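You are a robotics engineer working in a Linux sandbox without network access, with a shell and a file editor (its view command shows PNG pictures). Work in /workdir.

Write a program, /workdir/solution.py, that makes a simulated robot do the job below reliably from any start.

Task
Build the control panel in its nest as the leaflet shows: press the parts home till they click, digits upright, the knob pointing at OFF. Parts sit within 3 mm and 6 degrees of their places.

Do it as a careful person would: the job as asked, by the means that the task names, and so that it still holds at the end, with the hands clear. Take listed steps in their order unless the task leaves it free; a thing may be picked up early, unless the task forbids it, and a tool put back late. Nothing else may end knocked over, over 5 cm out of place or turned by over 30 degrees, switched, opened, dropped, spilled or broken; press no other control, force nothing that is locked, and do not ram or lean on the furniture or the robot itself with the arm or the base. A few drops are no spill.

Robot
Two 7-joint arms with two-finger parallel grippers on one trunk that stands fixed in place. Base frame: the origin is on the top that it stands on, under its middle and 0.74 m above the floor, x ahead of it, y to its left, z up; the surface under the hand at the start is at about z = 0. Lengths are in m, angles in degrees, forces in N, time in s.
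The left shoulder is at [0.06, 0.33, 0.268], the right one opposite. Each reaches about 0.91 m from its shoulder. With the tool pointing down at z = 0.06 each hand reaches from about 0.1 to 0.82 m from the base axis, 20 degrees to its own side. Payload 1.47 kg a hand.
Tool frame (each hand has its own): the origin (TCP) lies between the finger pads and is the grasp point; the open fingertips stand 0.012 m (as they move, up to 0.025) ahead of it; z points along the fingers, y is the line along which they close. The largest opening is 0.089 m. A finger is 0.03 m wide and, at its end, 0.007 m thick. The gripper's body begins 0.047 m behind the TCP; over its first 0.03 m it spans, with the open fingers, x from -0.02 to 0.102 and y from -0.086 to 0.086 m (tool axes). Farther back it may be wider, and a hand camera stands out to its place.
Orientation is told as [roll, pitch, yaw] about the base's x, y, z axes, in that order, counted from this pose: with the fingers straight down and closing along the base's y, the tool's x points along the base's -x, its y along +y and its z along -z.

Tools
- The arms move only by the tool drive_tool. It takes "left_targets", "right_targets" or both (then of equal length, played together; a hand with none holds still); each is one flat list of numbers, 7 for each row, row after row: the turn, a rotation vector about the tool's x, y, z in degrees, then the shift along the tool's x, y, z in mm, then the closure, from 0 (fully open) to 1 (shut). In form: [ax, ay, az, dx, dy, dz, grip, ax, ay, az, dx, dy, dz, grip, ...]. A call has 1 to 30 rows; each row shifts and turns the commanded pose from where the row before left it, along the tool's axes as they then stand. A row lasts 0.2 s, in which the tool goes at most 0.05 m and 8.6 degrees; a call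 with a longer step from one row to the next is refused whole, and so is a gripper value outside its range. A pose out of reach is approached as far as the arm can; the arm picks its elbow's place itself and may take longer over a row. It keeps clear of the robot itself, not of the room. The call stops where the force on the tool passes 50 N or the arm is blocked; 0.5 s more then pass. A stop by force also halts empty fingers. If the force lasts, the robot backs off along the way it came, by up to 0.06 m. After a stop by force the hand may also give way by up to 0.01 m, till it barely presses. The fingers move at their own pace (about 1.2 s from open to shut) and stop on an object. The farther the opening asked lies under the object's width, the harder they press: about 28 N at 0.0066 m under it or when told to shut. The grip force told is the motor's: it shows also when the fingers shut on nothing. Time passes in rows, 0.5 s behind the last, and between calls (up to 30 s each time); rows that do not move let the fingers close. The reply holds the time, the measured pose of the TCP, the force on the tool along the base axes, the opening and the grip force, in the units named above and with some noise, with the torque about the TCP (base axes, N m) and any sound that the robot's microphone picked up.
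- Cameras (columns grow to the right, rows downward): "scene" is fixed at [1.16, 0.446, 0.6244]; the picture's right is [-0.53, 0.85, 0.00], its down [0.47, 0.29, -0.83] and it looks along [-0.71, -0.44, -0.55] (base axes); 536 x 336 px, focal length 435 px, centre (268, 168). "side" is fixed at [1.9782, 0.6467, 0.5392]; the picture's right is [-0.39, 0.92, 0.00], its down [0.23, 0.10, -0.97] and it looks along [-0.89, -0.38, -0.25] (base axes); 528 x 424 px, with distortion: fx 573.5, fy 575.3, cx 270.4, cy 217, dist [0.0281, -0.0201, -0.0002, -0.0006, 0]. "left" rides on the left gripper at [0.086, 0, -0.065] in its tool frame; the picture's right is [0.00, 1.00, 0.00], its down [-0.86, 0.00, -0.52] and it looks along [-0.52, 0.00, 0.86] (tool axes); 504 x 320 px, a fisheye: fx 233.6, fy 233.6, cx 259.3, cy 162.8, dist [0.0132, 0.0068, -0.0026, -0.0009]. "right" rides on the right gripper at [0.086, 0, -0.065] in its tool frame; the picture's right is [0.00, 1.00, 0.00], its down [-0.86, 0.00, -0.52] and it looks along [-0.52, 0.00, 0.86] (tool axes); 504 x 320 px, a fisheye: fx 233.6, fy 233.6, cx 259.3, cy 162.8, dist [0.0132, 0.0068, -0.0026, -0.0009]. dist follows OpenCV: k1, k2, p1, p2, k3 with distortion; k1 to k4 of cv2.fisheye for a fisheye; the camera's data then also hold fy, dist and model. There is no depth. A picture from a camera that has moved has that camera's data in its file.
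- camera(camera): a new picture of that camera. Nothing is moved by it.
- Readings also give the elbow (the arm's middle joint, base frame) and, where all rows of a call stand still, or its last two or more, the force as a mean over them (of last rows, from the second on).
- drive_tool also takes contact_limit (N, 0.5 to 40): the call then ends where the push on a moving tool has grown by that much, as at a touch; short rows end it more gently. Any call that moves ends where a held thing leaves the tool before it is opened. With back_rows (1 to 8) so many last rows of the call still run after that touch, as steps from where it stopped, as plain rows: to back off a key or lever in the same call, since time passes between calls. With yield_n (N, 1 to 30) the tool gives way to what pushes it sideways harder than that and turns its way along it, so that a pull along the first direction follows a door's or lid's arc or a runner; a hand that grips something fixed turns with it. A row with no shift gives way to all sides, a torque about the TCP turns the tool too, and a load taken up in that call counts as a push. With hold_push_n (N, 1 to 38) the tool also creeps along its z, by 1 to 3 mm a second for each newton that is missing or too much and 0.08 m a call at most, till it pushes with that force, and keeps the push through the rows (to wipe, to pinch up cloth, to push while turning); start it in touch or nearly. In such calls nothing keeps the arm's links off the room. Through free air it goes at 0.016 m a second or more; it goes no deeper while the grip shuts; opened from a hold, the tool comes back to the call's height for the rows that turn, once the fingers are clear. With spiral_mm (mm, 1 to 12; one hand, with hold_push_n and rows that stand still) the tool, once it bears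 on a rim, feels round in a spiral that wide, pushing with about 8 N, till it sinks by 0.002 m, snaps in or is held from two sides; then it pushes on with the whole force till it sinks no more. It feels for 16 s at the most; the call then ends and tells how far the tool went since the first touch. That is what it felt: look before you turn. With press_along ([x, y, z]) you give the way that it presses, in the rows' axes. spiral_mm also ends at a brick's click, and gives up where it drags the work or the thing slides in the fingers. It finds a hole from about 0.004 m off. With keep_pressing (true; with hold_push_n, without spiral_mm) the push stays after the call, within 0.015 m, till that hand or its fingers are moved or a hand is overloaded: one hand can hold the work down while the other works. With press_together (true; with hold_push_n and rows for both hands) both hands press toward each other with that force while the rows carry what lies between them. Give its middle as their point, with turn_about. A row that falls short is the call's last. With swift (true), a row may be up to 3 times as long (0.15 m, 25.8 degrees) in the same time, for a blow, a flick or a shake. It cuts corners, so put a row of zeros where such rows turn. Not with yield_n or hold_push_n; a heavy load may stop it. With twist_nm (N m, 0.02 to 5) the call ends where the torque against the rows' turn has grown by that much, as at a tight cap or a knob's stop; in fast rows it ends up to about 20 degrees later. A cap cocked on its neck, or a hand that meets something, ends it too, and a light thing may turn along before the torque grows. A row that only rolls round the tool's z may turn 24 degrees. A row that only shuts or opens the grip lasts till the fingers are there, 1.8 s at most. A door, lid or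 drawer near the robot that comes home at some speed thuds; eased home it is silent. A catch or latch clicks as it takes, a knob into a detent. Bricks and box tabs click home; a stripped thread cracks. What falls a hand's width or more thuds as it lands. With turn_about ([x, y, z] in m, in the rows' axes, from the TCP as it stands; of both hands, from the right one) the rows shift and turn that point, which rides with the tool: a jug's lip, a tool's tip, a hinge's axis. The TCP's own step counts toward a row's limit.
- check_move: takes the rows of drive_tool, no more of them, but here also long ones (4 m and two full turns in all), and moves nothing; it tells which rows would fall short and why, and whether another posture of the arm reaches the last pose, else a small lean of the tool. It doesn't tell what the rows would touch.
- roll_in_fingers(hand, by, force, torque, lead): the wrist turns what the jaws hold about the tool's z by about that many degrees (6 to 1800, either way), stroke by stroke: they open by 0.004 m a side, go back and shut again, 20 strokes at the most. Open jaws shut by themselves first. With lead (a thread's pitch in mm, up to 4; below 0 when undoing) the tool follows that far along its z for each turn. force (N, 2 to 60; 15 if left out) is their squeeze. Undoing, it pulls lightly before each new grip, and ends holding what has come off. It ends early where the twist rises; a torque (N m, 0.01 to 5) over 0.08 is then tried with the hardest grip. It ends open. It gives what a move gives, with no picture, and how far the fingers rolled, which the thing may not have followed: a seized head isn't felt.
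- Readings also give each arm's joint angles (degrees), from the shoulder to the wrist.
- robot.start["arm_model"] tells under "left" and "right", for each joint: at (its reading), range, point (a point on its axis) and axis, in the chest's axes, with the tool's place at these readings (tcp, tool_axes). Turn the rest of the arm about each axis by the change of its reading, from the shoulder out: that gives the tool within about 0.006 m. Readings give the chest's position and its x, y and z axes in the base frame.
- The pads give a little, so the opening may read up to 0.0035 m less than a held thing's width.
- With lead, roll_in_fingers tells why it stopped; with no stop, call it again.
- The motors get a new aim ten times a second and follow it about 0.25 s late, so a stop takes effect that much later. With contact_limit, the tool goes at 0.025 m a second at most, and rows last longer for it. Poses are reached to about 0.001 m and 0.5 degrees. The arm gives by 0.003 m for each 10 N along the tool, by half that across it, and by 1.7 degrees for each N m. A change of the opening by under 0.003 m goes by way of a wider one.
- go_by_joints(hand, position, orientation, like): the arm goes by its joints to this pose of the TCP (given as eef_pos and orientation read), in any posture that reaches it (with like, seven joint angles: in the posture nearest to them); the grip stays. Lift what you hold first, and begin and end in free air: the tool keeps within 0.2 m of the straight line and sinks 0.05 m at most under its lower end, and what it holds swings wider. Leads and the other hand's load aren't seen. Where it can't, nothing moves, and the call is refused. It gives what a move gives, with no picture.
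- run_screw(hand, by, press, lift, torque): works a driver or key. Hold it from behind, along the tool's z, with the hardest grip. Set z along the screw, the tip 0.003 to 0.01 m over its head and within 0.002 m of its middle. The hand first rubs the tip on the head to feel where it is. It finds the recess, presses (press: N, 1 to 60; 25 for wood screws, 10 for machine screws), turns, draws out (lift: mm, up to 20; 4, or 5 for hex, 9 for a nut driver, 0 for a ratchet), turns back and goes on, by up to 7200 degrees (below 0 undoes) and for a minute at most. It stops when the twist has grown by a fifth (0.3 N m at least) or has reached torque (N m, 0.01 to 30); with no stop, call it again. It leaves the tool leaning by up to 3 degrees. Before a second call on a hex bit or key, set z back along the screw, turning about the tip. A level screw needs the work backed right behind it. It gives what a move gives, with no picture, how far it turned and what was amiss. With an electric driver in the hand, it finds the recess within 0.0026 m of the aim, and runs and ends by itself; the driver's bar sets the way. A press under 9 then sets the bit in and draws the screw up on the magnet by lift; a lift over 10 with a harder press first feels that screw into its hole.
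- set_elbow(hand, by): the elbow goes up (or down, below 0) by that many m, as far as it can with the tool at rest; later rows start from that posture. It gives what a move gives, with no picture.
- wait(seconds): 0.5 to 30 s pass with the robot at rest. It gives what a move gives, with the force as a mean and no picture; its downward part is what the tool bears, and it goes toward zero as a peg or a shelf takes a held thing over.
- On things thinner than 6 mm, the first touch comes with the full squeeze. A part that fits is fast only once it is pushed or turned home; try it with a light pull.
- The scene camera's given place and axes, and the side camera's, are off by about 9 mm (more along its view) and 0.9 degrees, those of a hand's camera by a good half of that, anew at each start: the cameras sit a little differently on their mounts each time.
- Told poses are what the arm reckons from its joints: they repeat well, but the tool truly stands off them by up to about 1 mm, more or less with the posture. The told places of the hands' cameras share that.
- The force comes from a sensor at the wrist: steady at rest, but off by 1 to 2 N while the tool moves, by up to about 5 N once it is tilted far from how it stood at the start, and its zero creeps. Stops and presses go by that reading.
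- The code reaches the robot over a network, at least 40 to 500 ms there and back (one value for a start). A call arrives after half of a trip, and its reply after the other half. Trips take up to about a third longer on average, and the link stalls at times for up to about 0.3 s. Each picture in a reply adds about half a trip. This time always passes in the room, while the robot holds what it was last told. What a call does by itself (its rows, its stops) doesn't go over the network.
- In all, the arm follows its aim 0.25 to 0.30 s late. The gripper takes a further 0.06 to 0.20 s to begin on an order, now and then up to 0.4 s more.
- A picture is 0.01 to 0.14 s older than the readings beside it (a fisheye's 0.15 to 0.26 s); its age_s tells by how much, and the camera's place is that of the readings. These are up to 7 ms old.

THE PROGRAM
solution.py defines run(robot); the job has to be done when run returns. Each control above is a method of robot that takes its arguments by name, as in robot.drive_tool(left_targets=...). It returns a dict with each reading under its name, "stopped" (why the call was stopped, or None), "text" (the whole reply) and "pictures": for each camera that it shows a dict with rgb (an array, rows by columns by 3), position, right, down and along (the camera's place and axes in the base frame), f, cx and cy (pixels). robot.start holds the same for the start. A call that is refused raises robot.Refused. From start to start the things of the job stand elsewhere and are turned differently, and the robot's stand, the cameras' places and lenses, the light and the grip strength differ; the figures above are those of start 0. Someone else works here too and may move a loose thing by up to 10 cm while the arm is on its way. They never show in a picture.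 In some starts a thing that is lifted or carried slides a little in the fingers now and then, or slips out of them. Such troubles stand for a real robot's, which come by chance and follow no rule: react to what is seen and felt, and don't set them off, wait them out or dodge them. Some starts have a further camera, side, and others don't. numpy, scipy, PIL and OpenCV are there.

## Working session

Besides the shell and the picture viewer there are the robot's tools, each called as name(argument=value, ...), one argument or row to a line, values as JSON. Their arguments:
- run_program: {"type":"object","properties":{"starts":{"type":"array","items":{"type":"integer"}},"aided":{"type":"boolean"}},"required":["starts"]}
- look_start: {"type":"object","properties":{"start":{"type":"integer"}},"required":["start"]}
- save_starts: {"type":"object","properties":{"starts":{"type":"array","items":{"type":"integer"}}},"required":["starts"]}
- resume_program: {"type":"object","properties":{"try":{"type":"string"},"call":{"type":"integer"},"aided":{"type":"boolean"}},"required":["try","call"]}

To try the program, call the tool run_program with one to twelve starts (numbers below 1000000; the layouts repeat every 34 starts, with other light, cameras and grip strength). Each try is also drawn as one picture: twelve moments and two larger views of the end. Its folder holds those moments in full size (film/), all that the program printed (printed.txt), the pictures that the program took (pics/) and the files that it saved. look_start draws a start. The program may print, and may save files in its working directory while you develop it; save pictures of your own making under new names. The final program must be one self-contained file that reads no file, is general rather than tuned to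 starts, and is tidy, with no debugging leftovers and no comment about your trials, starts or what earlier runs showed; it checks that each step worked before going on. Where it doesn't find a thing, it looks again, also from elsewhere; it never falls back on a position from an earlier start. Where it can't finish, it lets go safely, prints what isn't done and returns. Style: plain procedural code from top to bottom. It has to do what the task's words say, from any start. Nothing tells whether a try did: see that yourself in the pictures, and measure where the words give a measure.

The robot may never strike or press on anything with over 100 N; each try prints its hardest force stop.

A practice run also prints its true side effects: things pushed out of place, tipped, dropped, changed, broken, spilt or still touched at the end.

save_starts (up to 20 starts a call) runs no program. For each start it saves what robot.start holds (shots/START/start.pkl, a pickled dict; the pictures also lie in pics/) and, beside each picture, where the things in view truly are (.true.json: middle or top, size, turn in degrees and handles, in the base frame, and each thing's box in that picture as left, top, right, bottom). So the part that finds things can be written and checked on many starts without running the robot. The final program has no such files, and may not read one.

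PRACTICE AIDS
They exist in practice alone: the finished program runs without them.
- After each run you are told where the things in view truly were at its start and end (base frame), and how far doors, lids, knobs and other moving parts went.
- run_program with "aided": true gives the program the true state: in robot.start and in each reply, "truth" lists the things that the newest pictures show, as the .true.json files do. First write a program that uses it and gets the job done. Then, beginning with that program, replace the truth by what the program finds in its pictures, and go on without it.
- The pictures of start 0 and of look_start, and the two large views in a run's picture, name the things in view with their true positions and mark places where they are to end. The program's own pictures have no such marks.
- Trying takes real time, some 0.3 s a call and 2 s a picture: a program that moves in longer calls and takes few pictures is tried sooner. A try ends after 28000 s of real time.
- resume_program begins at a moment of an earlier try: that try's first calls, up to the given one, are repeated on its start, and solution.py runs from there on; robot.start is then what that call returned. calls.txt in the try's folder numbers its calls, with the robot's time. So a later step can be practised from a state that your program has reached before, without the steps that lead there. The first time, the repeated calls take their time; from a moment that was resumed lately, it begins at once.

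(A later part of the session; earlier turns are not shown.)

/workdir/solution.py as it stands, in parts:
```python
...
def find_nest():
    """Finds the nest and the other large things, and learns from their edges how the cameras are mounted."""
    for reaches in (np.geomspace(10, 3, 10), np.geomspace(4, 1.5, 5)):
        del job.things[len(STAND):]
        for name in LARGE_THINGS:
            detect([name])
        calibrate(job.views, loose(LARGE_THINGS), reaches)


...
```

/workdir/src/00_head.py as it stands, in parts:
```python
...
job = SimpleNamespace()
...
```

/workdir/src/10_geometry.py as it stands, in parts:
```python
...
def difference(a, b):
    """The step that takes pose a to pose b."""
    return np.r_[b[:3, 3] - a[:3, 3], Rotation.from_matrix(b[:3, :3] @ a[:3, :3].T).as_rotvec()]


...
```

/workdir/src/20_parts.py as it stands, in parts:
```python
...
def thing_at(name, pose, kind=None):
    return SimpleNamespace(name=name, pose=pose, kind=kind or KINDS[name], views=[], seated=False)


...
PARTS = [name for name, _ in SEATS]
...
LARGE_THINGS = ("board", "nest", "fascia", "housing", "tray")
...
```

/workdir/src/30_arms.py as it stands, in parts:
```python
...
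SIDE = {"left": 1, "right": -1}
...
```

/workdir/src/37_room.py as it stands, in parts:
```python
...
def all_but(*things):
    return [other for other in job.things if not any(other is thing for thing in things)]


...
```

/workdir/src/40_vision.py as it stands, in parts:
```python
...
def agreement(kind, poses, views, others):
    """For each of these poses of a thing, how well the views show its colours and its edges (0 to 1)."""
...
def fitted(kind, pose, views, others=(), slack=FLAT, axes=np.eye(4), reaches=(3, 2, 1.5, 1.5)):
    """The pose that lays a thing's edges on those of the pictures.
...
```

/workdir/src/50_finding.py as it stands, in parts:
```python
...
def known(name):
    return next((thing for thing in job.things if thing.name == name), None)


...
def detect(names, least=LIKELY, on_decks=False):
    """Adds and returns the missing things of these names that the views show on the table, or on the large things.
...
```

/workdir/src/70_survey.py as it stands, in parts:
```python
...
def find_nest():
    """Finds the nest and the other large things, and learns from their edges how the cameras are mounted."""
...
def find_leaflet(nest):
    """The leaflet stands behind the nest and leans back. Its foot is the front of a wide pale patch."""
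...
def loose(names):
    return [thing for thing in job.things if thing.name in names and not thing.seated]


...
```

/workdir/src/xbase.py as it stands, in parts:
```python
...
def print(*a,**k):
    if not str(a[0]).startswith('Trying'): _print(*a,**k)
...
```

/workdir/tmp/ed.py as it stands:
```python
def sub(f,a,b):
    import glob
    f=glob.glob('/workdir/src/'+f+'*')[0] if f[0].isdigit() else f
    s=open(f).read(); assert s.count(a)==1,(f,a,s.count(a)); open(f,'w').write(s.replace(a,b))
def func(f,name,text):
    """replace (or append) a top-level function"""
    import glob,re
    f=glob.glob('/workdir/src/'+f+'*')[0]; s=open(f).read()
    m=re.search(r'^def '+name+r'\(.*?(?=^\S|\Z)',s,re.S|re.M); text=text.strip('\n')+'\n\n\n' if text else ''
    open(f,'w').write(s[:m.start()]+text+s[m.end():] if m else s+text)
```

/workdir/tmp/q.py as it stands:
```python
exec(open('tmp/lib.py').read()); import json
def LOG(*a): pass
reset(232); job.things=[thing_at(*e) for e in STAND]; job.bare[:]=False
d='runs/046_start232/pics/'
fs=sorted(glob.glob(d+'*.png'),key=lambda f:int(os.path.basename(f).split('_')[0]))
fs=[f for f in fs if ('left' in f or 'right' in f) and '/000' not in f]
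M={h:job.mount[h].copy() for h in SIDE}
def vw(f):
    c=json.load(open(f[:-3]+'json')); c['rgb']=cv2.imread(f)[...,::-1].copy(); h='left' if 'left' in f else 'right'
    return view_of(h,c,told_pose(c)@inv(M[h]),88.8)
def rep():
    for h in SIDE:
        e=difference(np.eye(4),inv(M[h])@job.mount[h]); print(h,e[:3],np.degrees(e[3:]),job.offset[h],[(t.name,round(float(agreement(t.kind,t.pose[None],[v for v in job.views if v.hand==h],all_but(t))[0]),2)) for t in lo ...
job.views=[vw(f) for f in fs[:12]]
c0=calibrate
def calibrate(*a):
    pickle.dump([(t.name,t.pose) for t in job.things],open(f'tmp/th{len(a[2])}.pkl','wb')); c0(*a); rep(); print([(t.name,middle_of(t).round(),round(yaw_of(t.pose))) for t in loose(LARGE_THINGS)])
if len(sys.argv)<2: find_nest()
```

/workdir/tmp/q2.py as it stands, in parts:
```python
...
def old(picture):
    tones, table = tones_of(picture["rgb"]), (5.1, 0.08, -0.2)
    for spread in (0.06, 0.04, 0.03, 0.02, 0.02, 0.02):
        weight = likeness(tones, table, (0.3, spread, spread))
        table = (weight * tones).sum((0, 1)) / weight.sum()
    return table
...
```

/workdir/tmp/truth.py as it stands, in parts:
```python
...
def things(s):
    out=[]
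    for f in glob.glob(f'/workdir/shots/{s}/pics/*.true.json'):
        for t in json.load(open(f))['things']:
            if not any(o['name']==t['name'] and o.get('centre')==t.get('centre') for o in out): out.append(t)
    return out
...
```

```bash
cd /workdir && nproc; cat > tmp/q4.py <<'E'
exec(open('tmp/q.py').read())
exec(open('tmp/q2.py').read().split("def shares")[0].split("\n",1)[1])
mode=sys.argv[1]
if mode=='old':
    job.table={h:old(job.read['pictures'][h]) for h in SIDE}; job.views=[vw(f) for f in fs[:12]]
else: dice=np.random.default_rng(5)
find_nest()
if mode=='old':
    nest=known('nest').pose; job.things+=[thing_at("wall and meter", nest)]
    job.views+=[vw(f) for f in fs[12:17]]
    job.things = all_but(*loose(PARTS)); job.things.append(find_leaflet(nest))
    for name in LARGE_THINGS: detect([name])
    calibrate(job.views, loose(LARGE_THINGS), (3, 2, 2, 1.5, 1.5, 1.5))
F=known('fascia')
for f in fs[108:130]:
    v=vw(f); p=fitted(F.kind,F.pose,[v],()); print(os.path.basename(f),agreement(F.kind,np.array([F.pose,p]),[v],()),difference(F.pose,p)[:3])
E
(timeout 80 python tmp/q4.py old > tmp/o0.txt 2>&1 & timeout 80 python tmp/q4.py new > tmp/o1.txt 2>&1; wait); cat tmp/o0.txt; head -6 tmp/o1.txt
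```

```text
2
left [ 8.98 -3.48  0.69] [-0.07 -0.01 -0.26] [-0.22  0.73 -0.2 ] [('board', 0.75), ('nest', 0.78), ('fascia', 0.91), ('housing', 0.65), ('tray', 0.89)]
right [2.54 1.64 4.27] [-0.38  0.3  -0.38] [ 0.22 -0.73  0.47] [('board', 0.74), ('nest', 0.86), ('fascia', 0.94), ('housing', 0.78), ('tray', 0.88)]
[('board', array([ 589., -126.,   32.]), 104), ('nest', array([519.,   5.,  11.]), 180), ('fascia', array([250., -87.,  19.]), 168), ('housing', array([508., 114.,  17.]), -2), ('tray', array([229.,  65.,   7.]), 0)]
left [ 9.2  -3.75  1.19] [-0.08 -0.05 -0.18] [-0.14  0.62 -0.06] [('board', 0.7), ('nest', 0.78), ('fascia', 0.91), ('housing', 0.7), ('tray', 0.9)]
right [2.51 1.89 4.42] [-0.33  0.29 -0.34] [ 0.14 -0.62  0.38] [('board', 0.74), ('nest', 0.86), ('fascia', 0.94), ('housing', 0.78), ('tray', 0.88)]
left [ 0.32 -0.67  3.07] [ 0.17  0.94 -0.61] [-0.17  1.33  0.06] [('board', 0.62), ('nest', 0.59), ('fascia', 0.82), ('housing', 0.6), ('tray', 0.69)]
right [2.65 1.58 4.9 ] [-0.34  0.31 -0.49] [ 0.17 -1.33 -0.  ] [('board', 0.69), ('nest', 0.76), ('fascia', 0.94), ('housing', 0.76), ('tray', 0.87)]
[('board', array([ 588., -126.,   29.]), 105), ('nest', array([519.,   4.,  11.]), 0), ('fascia', array([249., -87.,  17.]), 169), ('housing', array([507., 113.,  18.]), -1), ('tray', array([230.,  64.,   7.]), 1)]
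left [ 3.23 -2.17  2.65] [ 0.01  0.65 -0.52] [ 0.06  0.89 -0.02] [('board', 0.62), ('nest', 0.68), ('fascia', 0.85), ('housing', 0.58), ('tray', 0.82)]
right [2.53 1.52 4.68] [-0.38  0.33 -0.47] [-0.07 -0.89  0.15] [('board', 0.74), ('nest', 0.85), ('fascia', 0.94), ('housing', 0.78), ('tray', 0.88)]
[('board', array([ 589., -126.,   31.]), 105), ('nest', array([518.,   5.,  11.]), -180), ('fascia', array([250., -87.,  19.]), 169), ('housing', array([509., 113.,  17.]), 0), ('tray', array([229.,  64.,   7.]), 0)]
```

```bash
cd /workdir && cat > tmp/e.py <<'E'
from ed import *
sub('70',"(np.geomspace(10, 3, 10), np.geomspace(4, 1.5, 5))","(np.geomspace(15, 4, 16), np.geomspace(10, 1.5, 12))")
E
PYTHONPATH=tmp python tmp/e.py; cat > tmp/q5.py <<'E'
import sys
s=open('tmp/q.py').read().replace('232',sys.argv[1]).replace("c0(*a); rep();","c0(*a); len(a[2])==12 and rep(); len(a[2])==12 and")
exec(s); dice=np.random.default_rng(int(sys.argv[2])); t0=time.time(); find_nest(); print(sys.argv[1:],time.time()-t0)
E
( (timeout 60 python tmp/q5.py 232 5; timeout 60 python tmp/q5.py 229 1) > tmp/o0.txt 2>&1 & (timeout 60 python tmp/q5.py 231 6; timeout 60 python tmp/q5.py 228 2) > tmp/o1.txt 2>&1; wait); cat tmp/o0.txt tmp/o1.txt; python tmp/final.py; diff solution.py runs/046_start226/solution.py
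```

```text
unused run
1705 lines; longest 131 ; over 120: 29 83899 chars
blank runs 0 False
439,449c439,443
<     """The warmest of the common bright tones that a picture shows of the bench before the robot."""
<     seen = local(told_pose(picture), np.array(list(product(range(100, 801, 10), range(-300, 301, 10), [0]))))
<     aside = np.hypot(seen[:, :1], seen[:, 1:2]) + 1e-9
<     pixels = seen[:, :2] * picture["f"] * np.arctan2(aside, seen[:, 2:]) / aside + (picture["cx"], picture["cy"])
<     tones = sample(tones_of(picture["rgb"]), pixels)
<     tones, spread = tones[tones[:, 0] > 4.2], (0.3, 0.02, 0.02)
<     counts = np.array([likeness(tones, tone, spread).sum() for tone in tones])
<     table = min(tones[counts > 0.4 * counts.max()], key=lambda tone: tone[2])
<     for _ in range(6):
<         weight = likeness(tones, table, spread)
<         table = (weight * tones).sum(0) / weight.sum()
---
>     """The commonest tone near beige."""
>     tones, table = tones_of(picture["rgb"]), (5.1, 0.08, -0.2)
>     for spread in (0.06, 0.04, 0.03, 0.02, 0.02, 0.02):
>         weight = likeness(tones, table, (0.3, spread, spread))
>         table = (weight * tones).sum((0, 1)) / weight.sum()
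1057c1051
<     for reaches in (np.geomspace(15, 4, 16), np.geomspace(10, 1.5, 12)):
---
>     for reaches in (np.geomspace(10, 3, 10), np.geomspace(4, 1.5, 5)):
1447,1448c1441,1442
<     failures = sum(norm(failed[:3, 3] - goal[:3, 3]) < 15 for failed in job.failed[hand])
<     least = (0.3 if failures else 0.72 if part.kind.large else 0.55) * part.score
---
>     found_again = any(norm(failed[:3, 3] - goal[:3, 3]) < 15 for failed in job.failed[hand])
>     least = (0.3 if found_again else 0.72 if part.kind.large else 0.55) * part.score
1458c1452
<         if opening_of(hand) < width - 6.5 or failures > 2:
---
>         if opening_of(hand) < width - 6.5:
```

```bash
cd /workdir && (timeout 130 python tmp/q5.py 232 5 > tmp/o0.txt 2>&1 & timeout 130 python tmp/q5.py 229 1 > tmp/o1.txt 2>&1; wait); cat tmp/o0.txt tmp/o1.txt
```

```text
left [ 9.2  -3.77  1.19] [-0.08 -0.05 -0.18] [-0.13  0.61 -0.06] [('board', 0.7), ('nest', 0.79), ('fascia', 0.92), ('housing', 0.68), ('tray', 0.89)]
right [2.5  1.89 4.43] [-0.32  0.29 -0.34] [ 0.13 -0.61  0.37] [('board', 0.74), ('nest', 0.86), ('fascia', 0.94), ('housing', 0.78), ('tray', 0.88)]
[('board', array([ 589., -126.,   32.]), 104), ('nest', array([519.,   5.,  11.]), 180), ('fascia', array([250., -86.,  19.]), 168), ('housing', array([509., 117.,  15.]), -2), ('tray', array([229.,  65.,   6.]), 0)]
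['232', '5'] 68.92882704734802
left [-3.42  1.25  7.96] [ 0.04  0.15 -0.17] [0.39 0.36 0.02] [('board', 0.72), ('nest', 0.75), ('fascia', 0.92), ('housing', 0.68), ('tray', 0.9)]
right [-1.69 -2.05  8.2 ] [-0.62 -0.61  0.33] [-0.39 -0.36  0.1 ] [('board', 0.76), ('nest', 0.84), ('fascia', 0.95), ('housing', 0.76), ('tray', 0.87)]
[('board', array([ 696., -197.,   23.]), 89), ('nest', array([469., -45.,  11.]), 180), ('fascia', array([ 341., -219.,   16.]), -140), ('housing', array([458., 161.,  15.]), 40), ('tray', array([179.,  15.,   7.]), 0)]
['229', '1'] 63.81597113609314
```

```bash
cd /workdir && cp -r src old/src_047 && python -c "import solution; print('ok')" && rm -rf __pycache__
```

```text
ok
```

run_program(
  starts=[236],
)

```text
start 236: the program ran to its end; ended at 1365 s after 865 calls; force stops 0; side effects: none; picture: runs/049_start236/film.png
truly, at the start (base frame, m): panel housing middle [0.549, 0.194, 0.015], turned 174.0 degrees; circuit board middle [0.772, -0.13, 0.027], turned -3.0 degrees; light ring middle [0.768, 0.013, 0.013], turned -158.0 degrees; relay middle [0.757, 0.148, 0.009], turned -8.0 degrees; relay middle [0.781, 0.084, 0.009], turned -10.0 degrees; display module middle [0.897, 0.103, 0.01], turned 89.0 degrees; buzzer middle [0.659, 0.114, 0.009], turned 119.0 degrees; fascia middle [0.362, -0.119, 0.016], turned -179.0 degrees; red power button middle [0.163, -0.164, 0.009], turned -142.0 degrees; grey option button middle [0.577, -0.133, 0.009], turned 175.0 degrees; grey option button middle [0.205, -0.037, 0.009], turned 82.0 degrees; grey option button middle [0.382, 0.104, 0.009], turned -99.0 degrees; grey option button middle [0.149, 0.133, 0.009], turned -58.0 degrees; grey option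 button middle [0.269, 0.004, 0.009], turned -93.0 degrees; green start button middle [0.255, 0.209, 0.009], turned 56.0 degrees; display window middle [0.625, -0.223, 0.006], turned 24.0 degrees
truly, at the end (base frame, m): panel housing middle [0.52, 0.0, 0.027], turned 0.0 degrees; circuit board middle [0.52, 0.001, 0.04], turned -180.0 degrees; light ring middle [0.592, 0.001, 0.035], turned -9.0 degrees; relay middle [0.638, -0.01, 0.033], turned -180.0 degrees; relay middle [0.4, -0.011, 0.033], turned 1.0 degrees; display module middle [0.48, -0.011, 0.034], turned -180.0 degrees; buzzer middle [0.432, -0.011, 0.033], turned 13.0 degrees; fascia middle [0.52, 0.0, 0.042], turned -180.0 degrees; red power button middle [0.64, 0.016, 0.049], turned 111.0 degrees; grey option button middle [0.44, 0.016, 0.049], turned -56.0 degrees; grey option button middle [0.518, 0.016, 0.049], turned 53.0 degrees; grey option button middle [0.466, 0.016, 0.049], turned -174.0 degrees; grey option button middle [0.492, 0.016, 0.049], turned 92.0 degrees; grey option button middle [0.544, 0.016, 0.049], turned 177.0 degrees; green start button middle [0.402, 0.016, 0.049], turned 12.0 degrees; display window middle [0.48, -0.011, 0.05], turned 0.0 degrees
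All parts are in.
```

```bash
cd /workdir; timeout 60 python tmp/kn.py '049*'; cmp solution.py runs/049_start236/solution.py && echo same; grep -n "#" solution.py | cut -c1-150; head -22 solution.py; grep -c "slipped" runs/046_*/printed.txt runs/049_*/printed.txt; grep -c "lost its load" runs/046_*/printed.txt
```

```text
236 -0.3; same
16:# The robot, its newest readings and all that is known of the bench.
21:# ------------------------------------------------------------------ geometry
159:# ------------------------------------------------------------------ the things on the bench
160:# A thing's frame has its origin under its middle. Seen from the panel's front, x is to the right.
162:# Means and spreads of the logarithms of green, red / green and blue / green, counted from the table's.
235:# Where the parts belong in the nest's frame, in the order of the leaflet.
247:# Weights of red, green and blue that bring out the mark on a part's top.
260:# ------------------------------------------------------------------ the arms
352:# ------------------------------------------------------------------ room to move
354:# Balls that wrap the right arm: link, centre in that link's frame, radius. The left arm is its mirror image.
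369:# The robot keeps its hands this far from its own columns.
422:# ------------------------------------------------------------------ seeing with the hand cameras
655:# ------------------------------------------------------------------ finding things
862:# ------------------------------------------------------------------ moving
1042:# ------------------------------------------------------------------ taking stock
1223:# ------------------------------------------------------------------ planning how to hold a part
1226:# How a part is held while it is put in: the tool's turn (0 closes along y), the fingertips' place, the width there.
1423:# ------------------------------------------------------------------ handling a part
1536:        # It may turn in the fingers on its way, and can't be turned once it has clicked.
"""Builds the control panel in its nest, step by step as the leaflet shows.

Lengths are in mm and angles in degrees. A pose is a 4 x 4 matrix in the base frame.
"""
from contextlib import suppress
from functools import lru_cache
from heapq import heappop, heappush
from itertools import islice, product
from types import SimpleNamespace

import cv2
import numpy as np
from numpy.linalg import inv, norm
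from scipy.spatial.transform import Rotation

# The robot, its newest readings and all that is known of the bench.
job = SimpleNamespace()
dice = np.random.default_rng(1)


# ------------------------------------------------------------------ geometry

runs/046_start226/printed.txt:2
runs/046_start227/printed.txt:0
runs/046_start228/printed.txt:2
runs/046_start229/printed.txt:0
runs/046_start231/printed.txt:1
runs/046_start232/printed.txt:0
runs/046_start233/printed.txt:1
runs/046_start234/printed.txt:0
runs/046_start235/printed.txt:0
runs/049_start236/printed.txt:0
runs/046_start226/printed.txt:0
runs/046_start227/printed.txt:0
runs/046_start228/printed.txt:1
runs/046_start229/printed.txt:0
runs/046_start231/printed.txt:3
runs/046_start232/printed.txt:1
runs/046_start233/printed.txt:0
runs/046_start234/printed.txt:0
runs/046_start235/printed.txt:0
```

View /workdir/runs/049_start236/film.png

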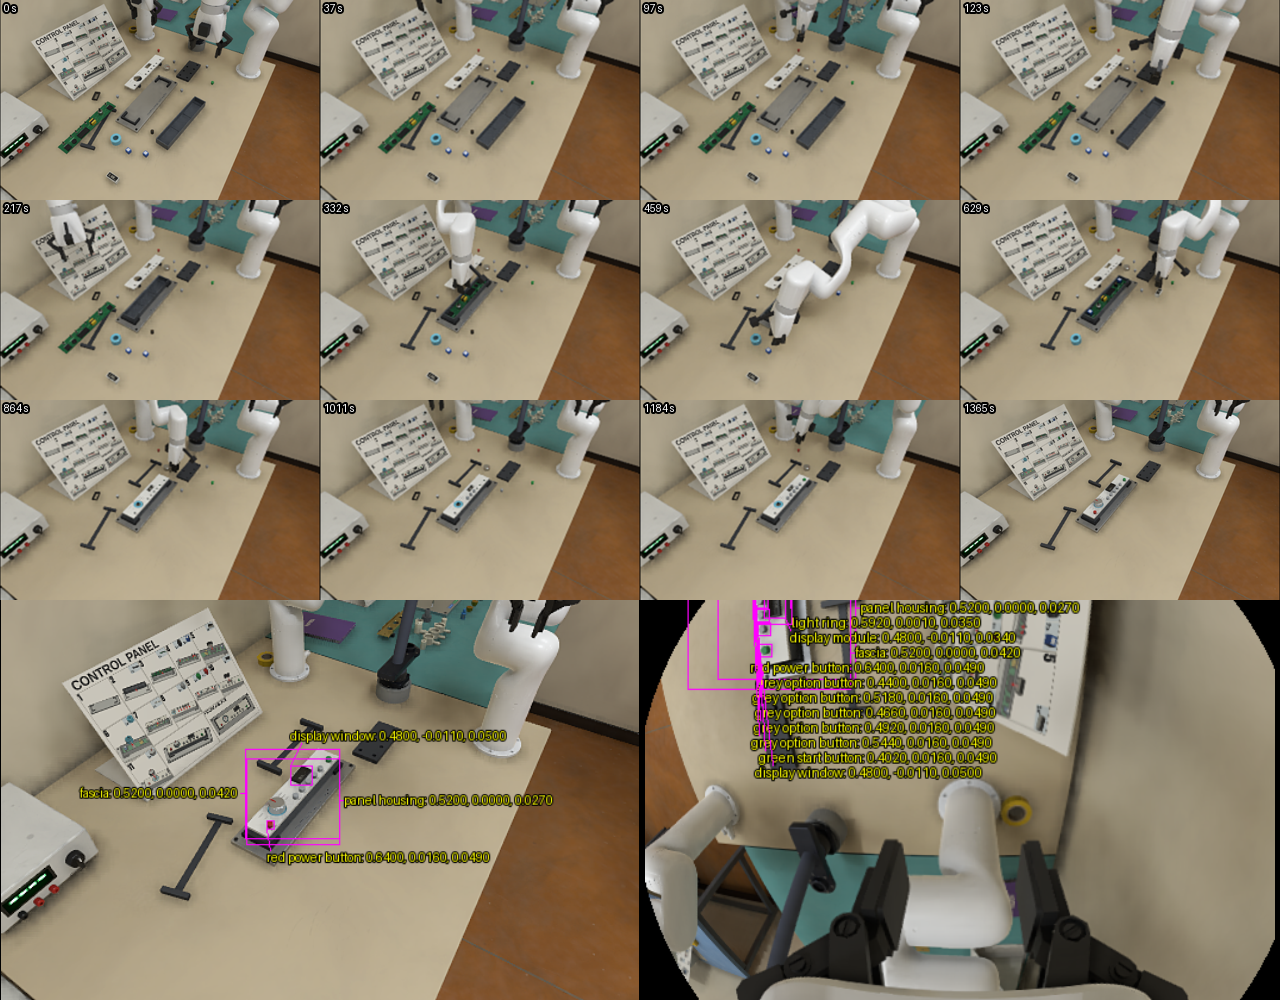

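View /workdir/tmp/a.jpg

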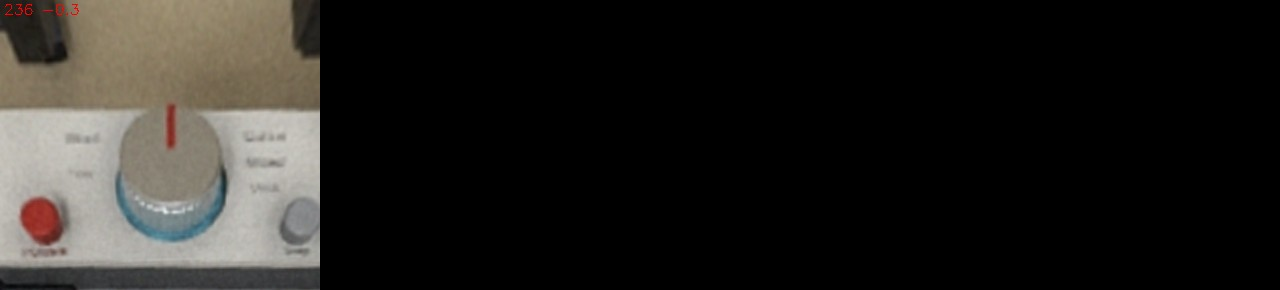

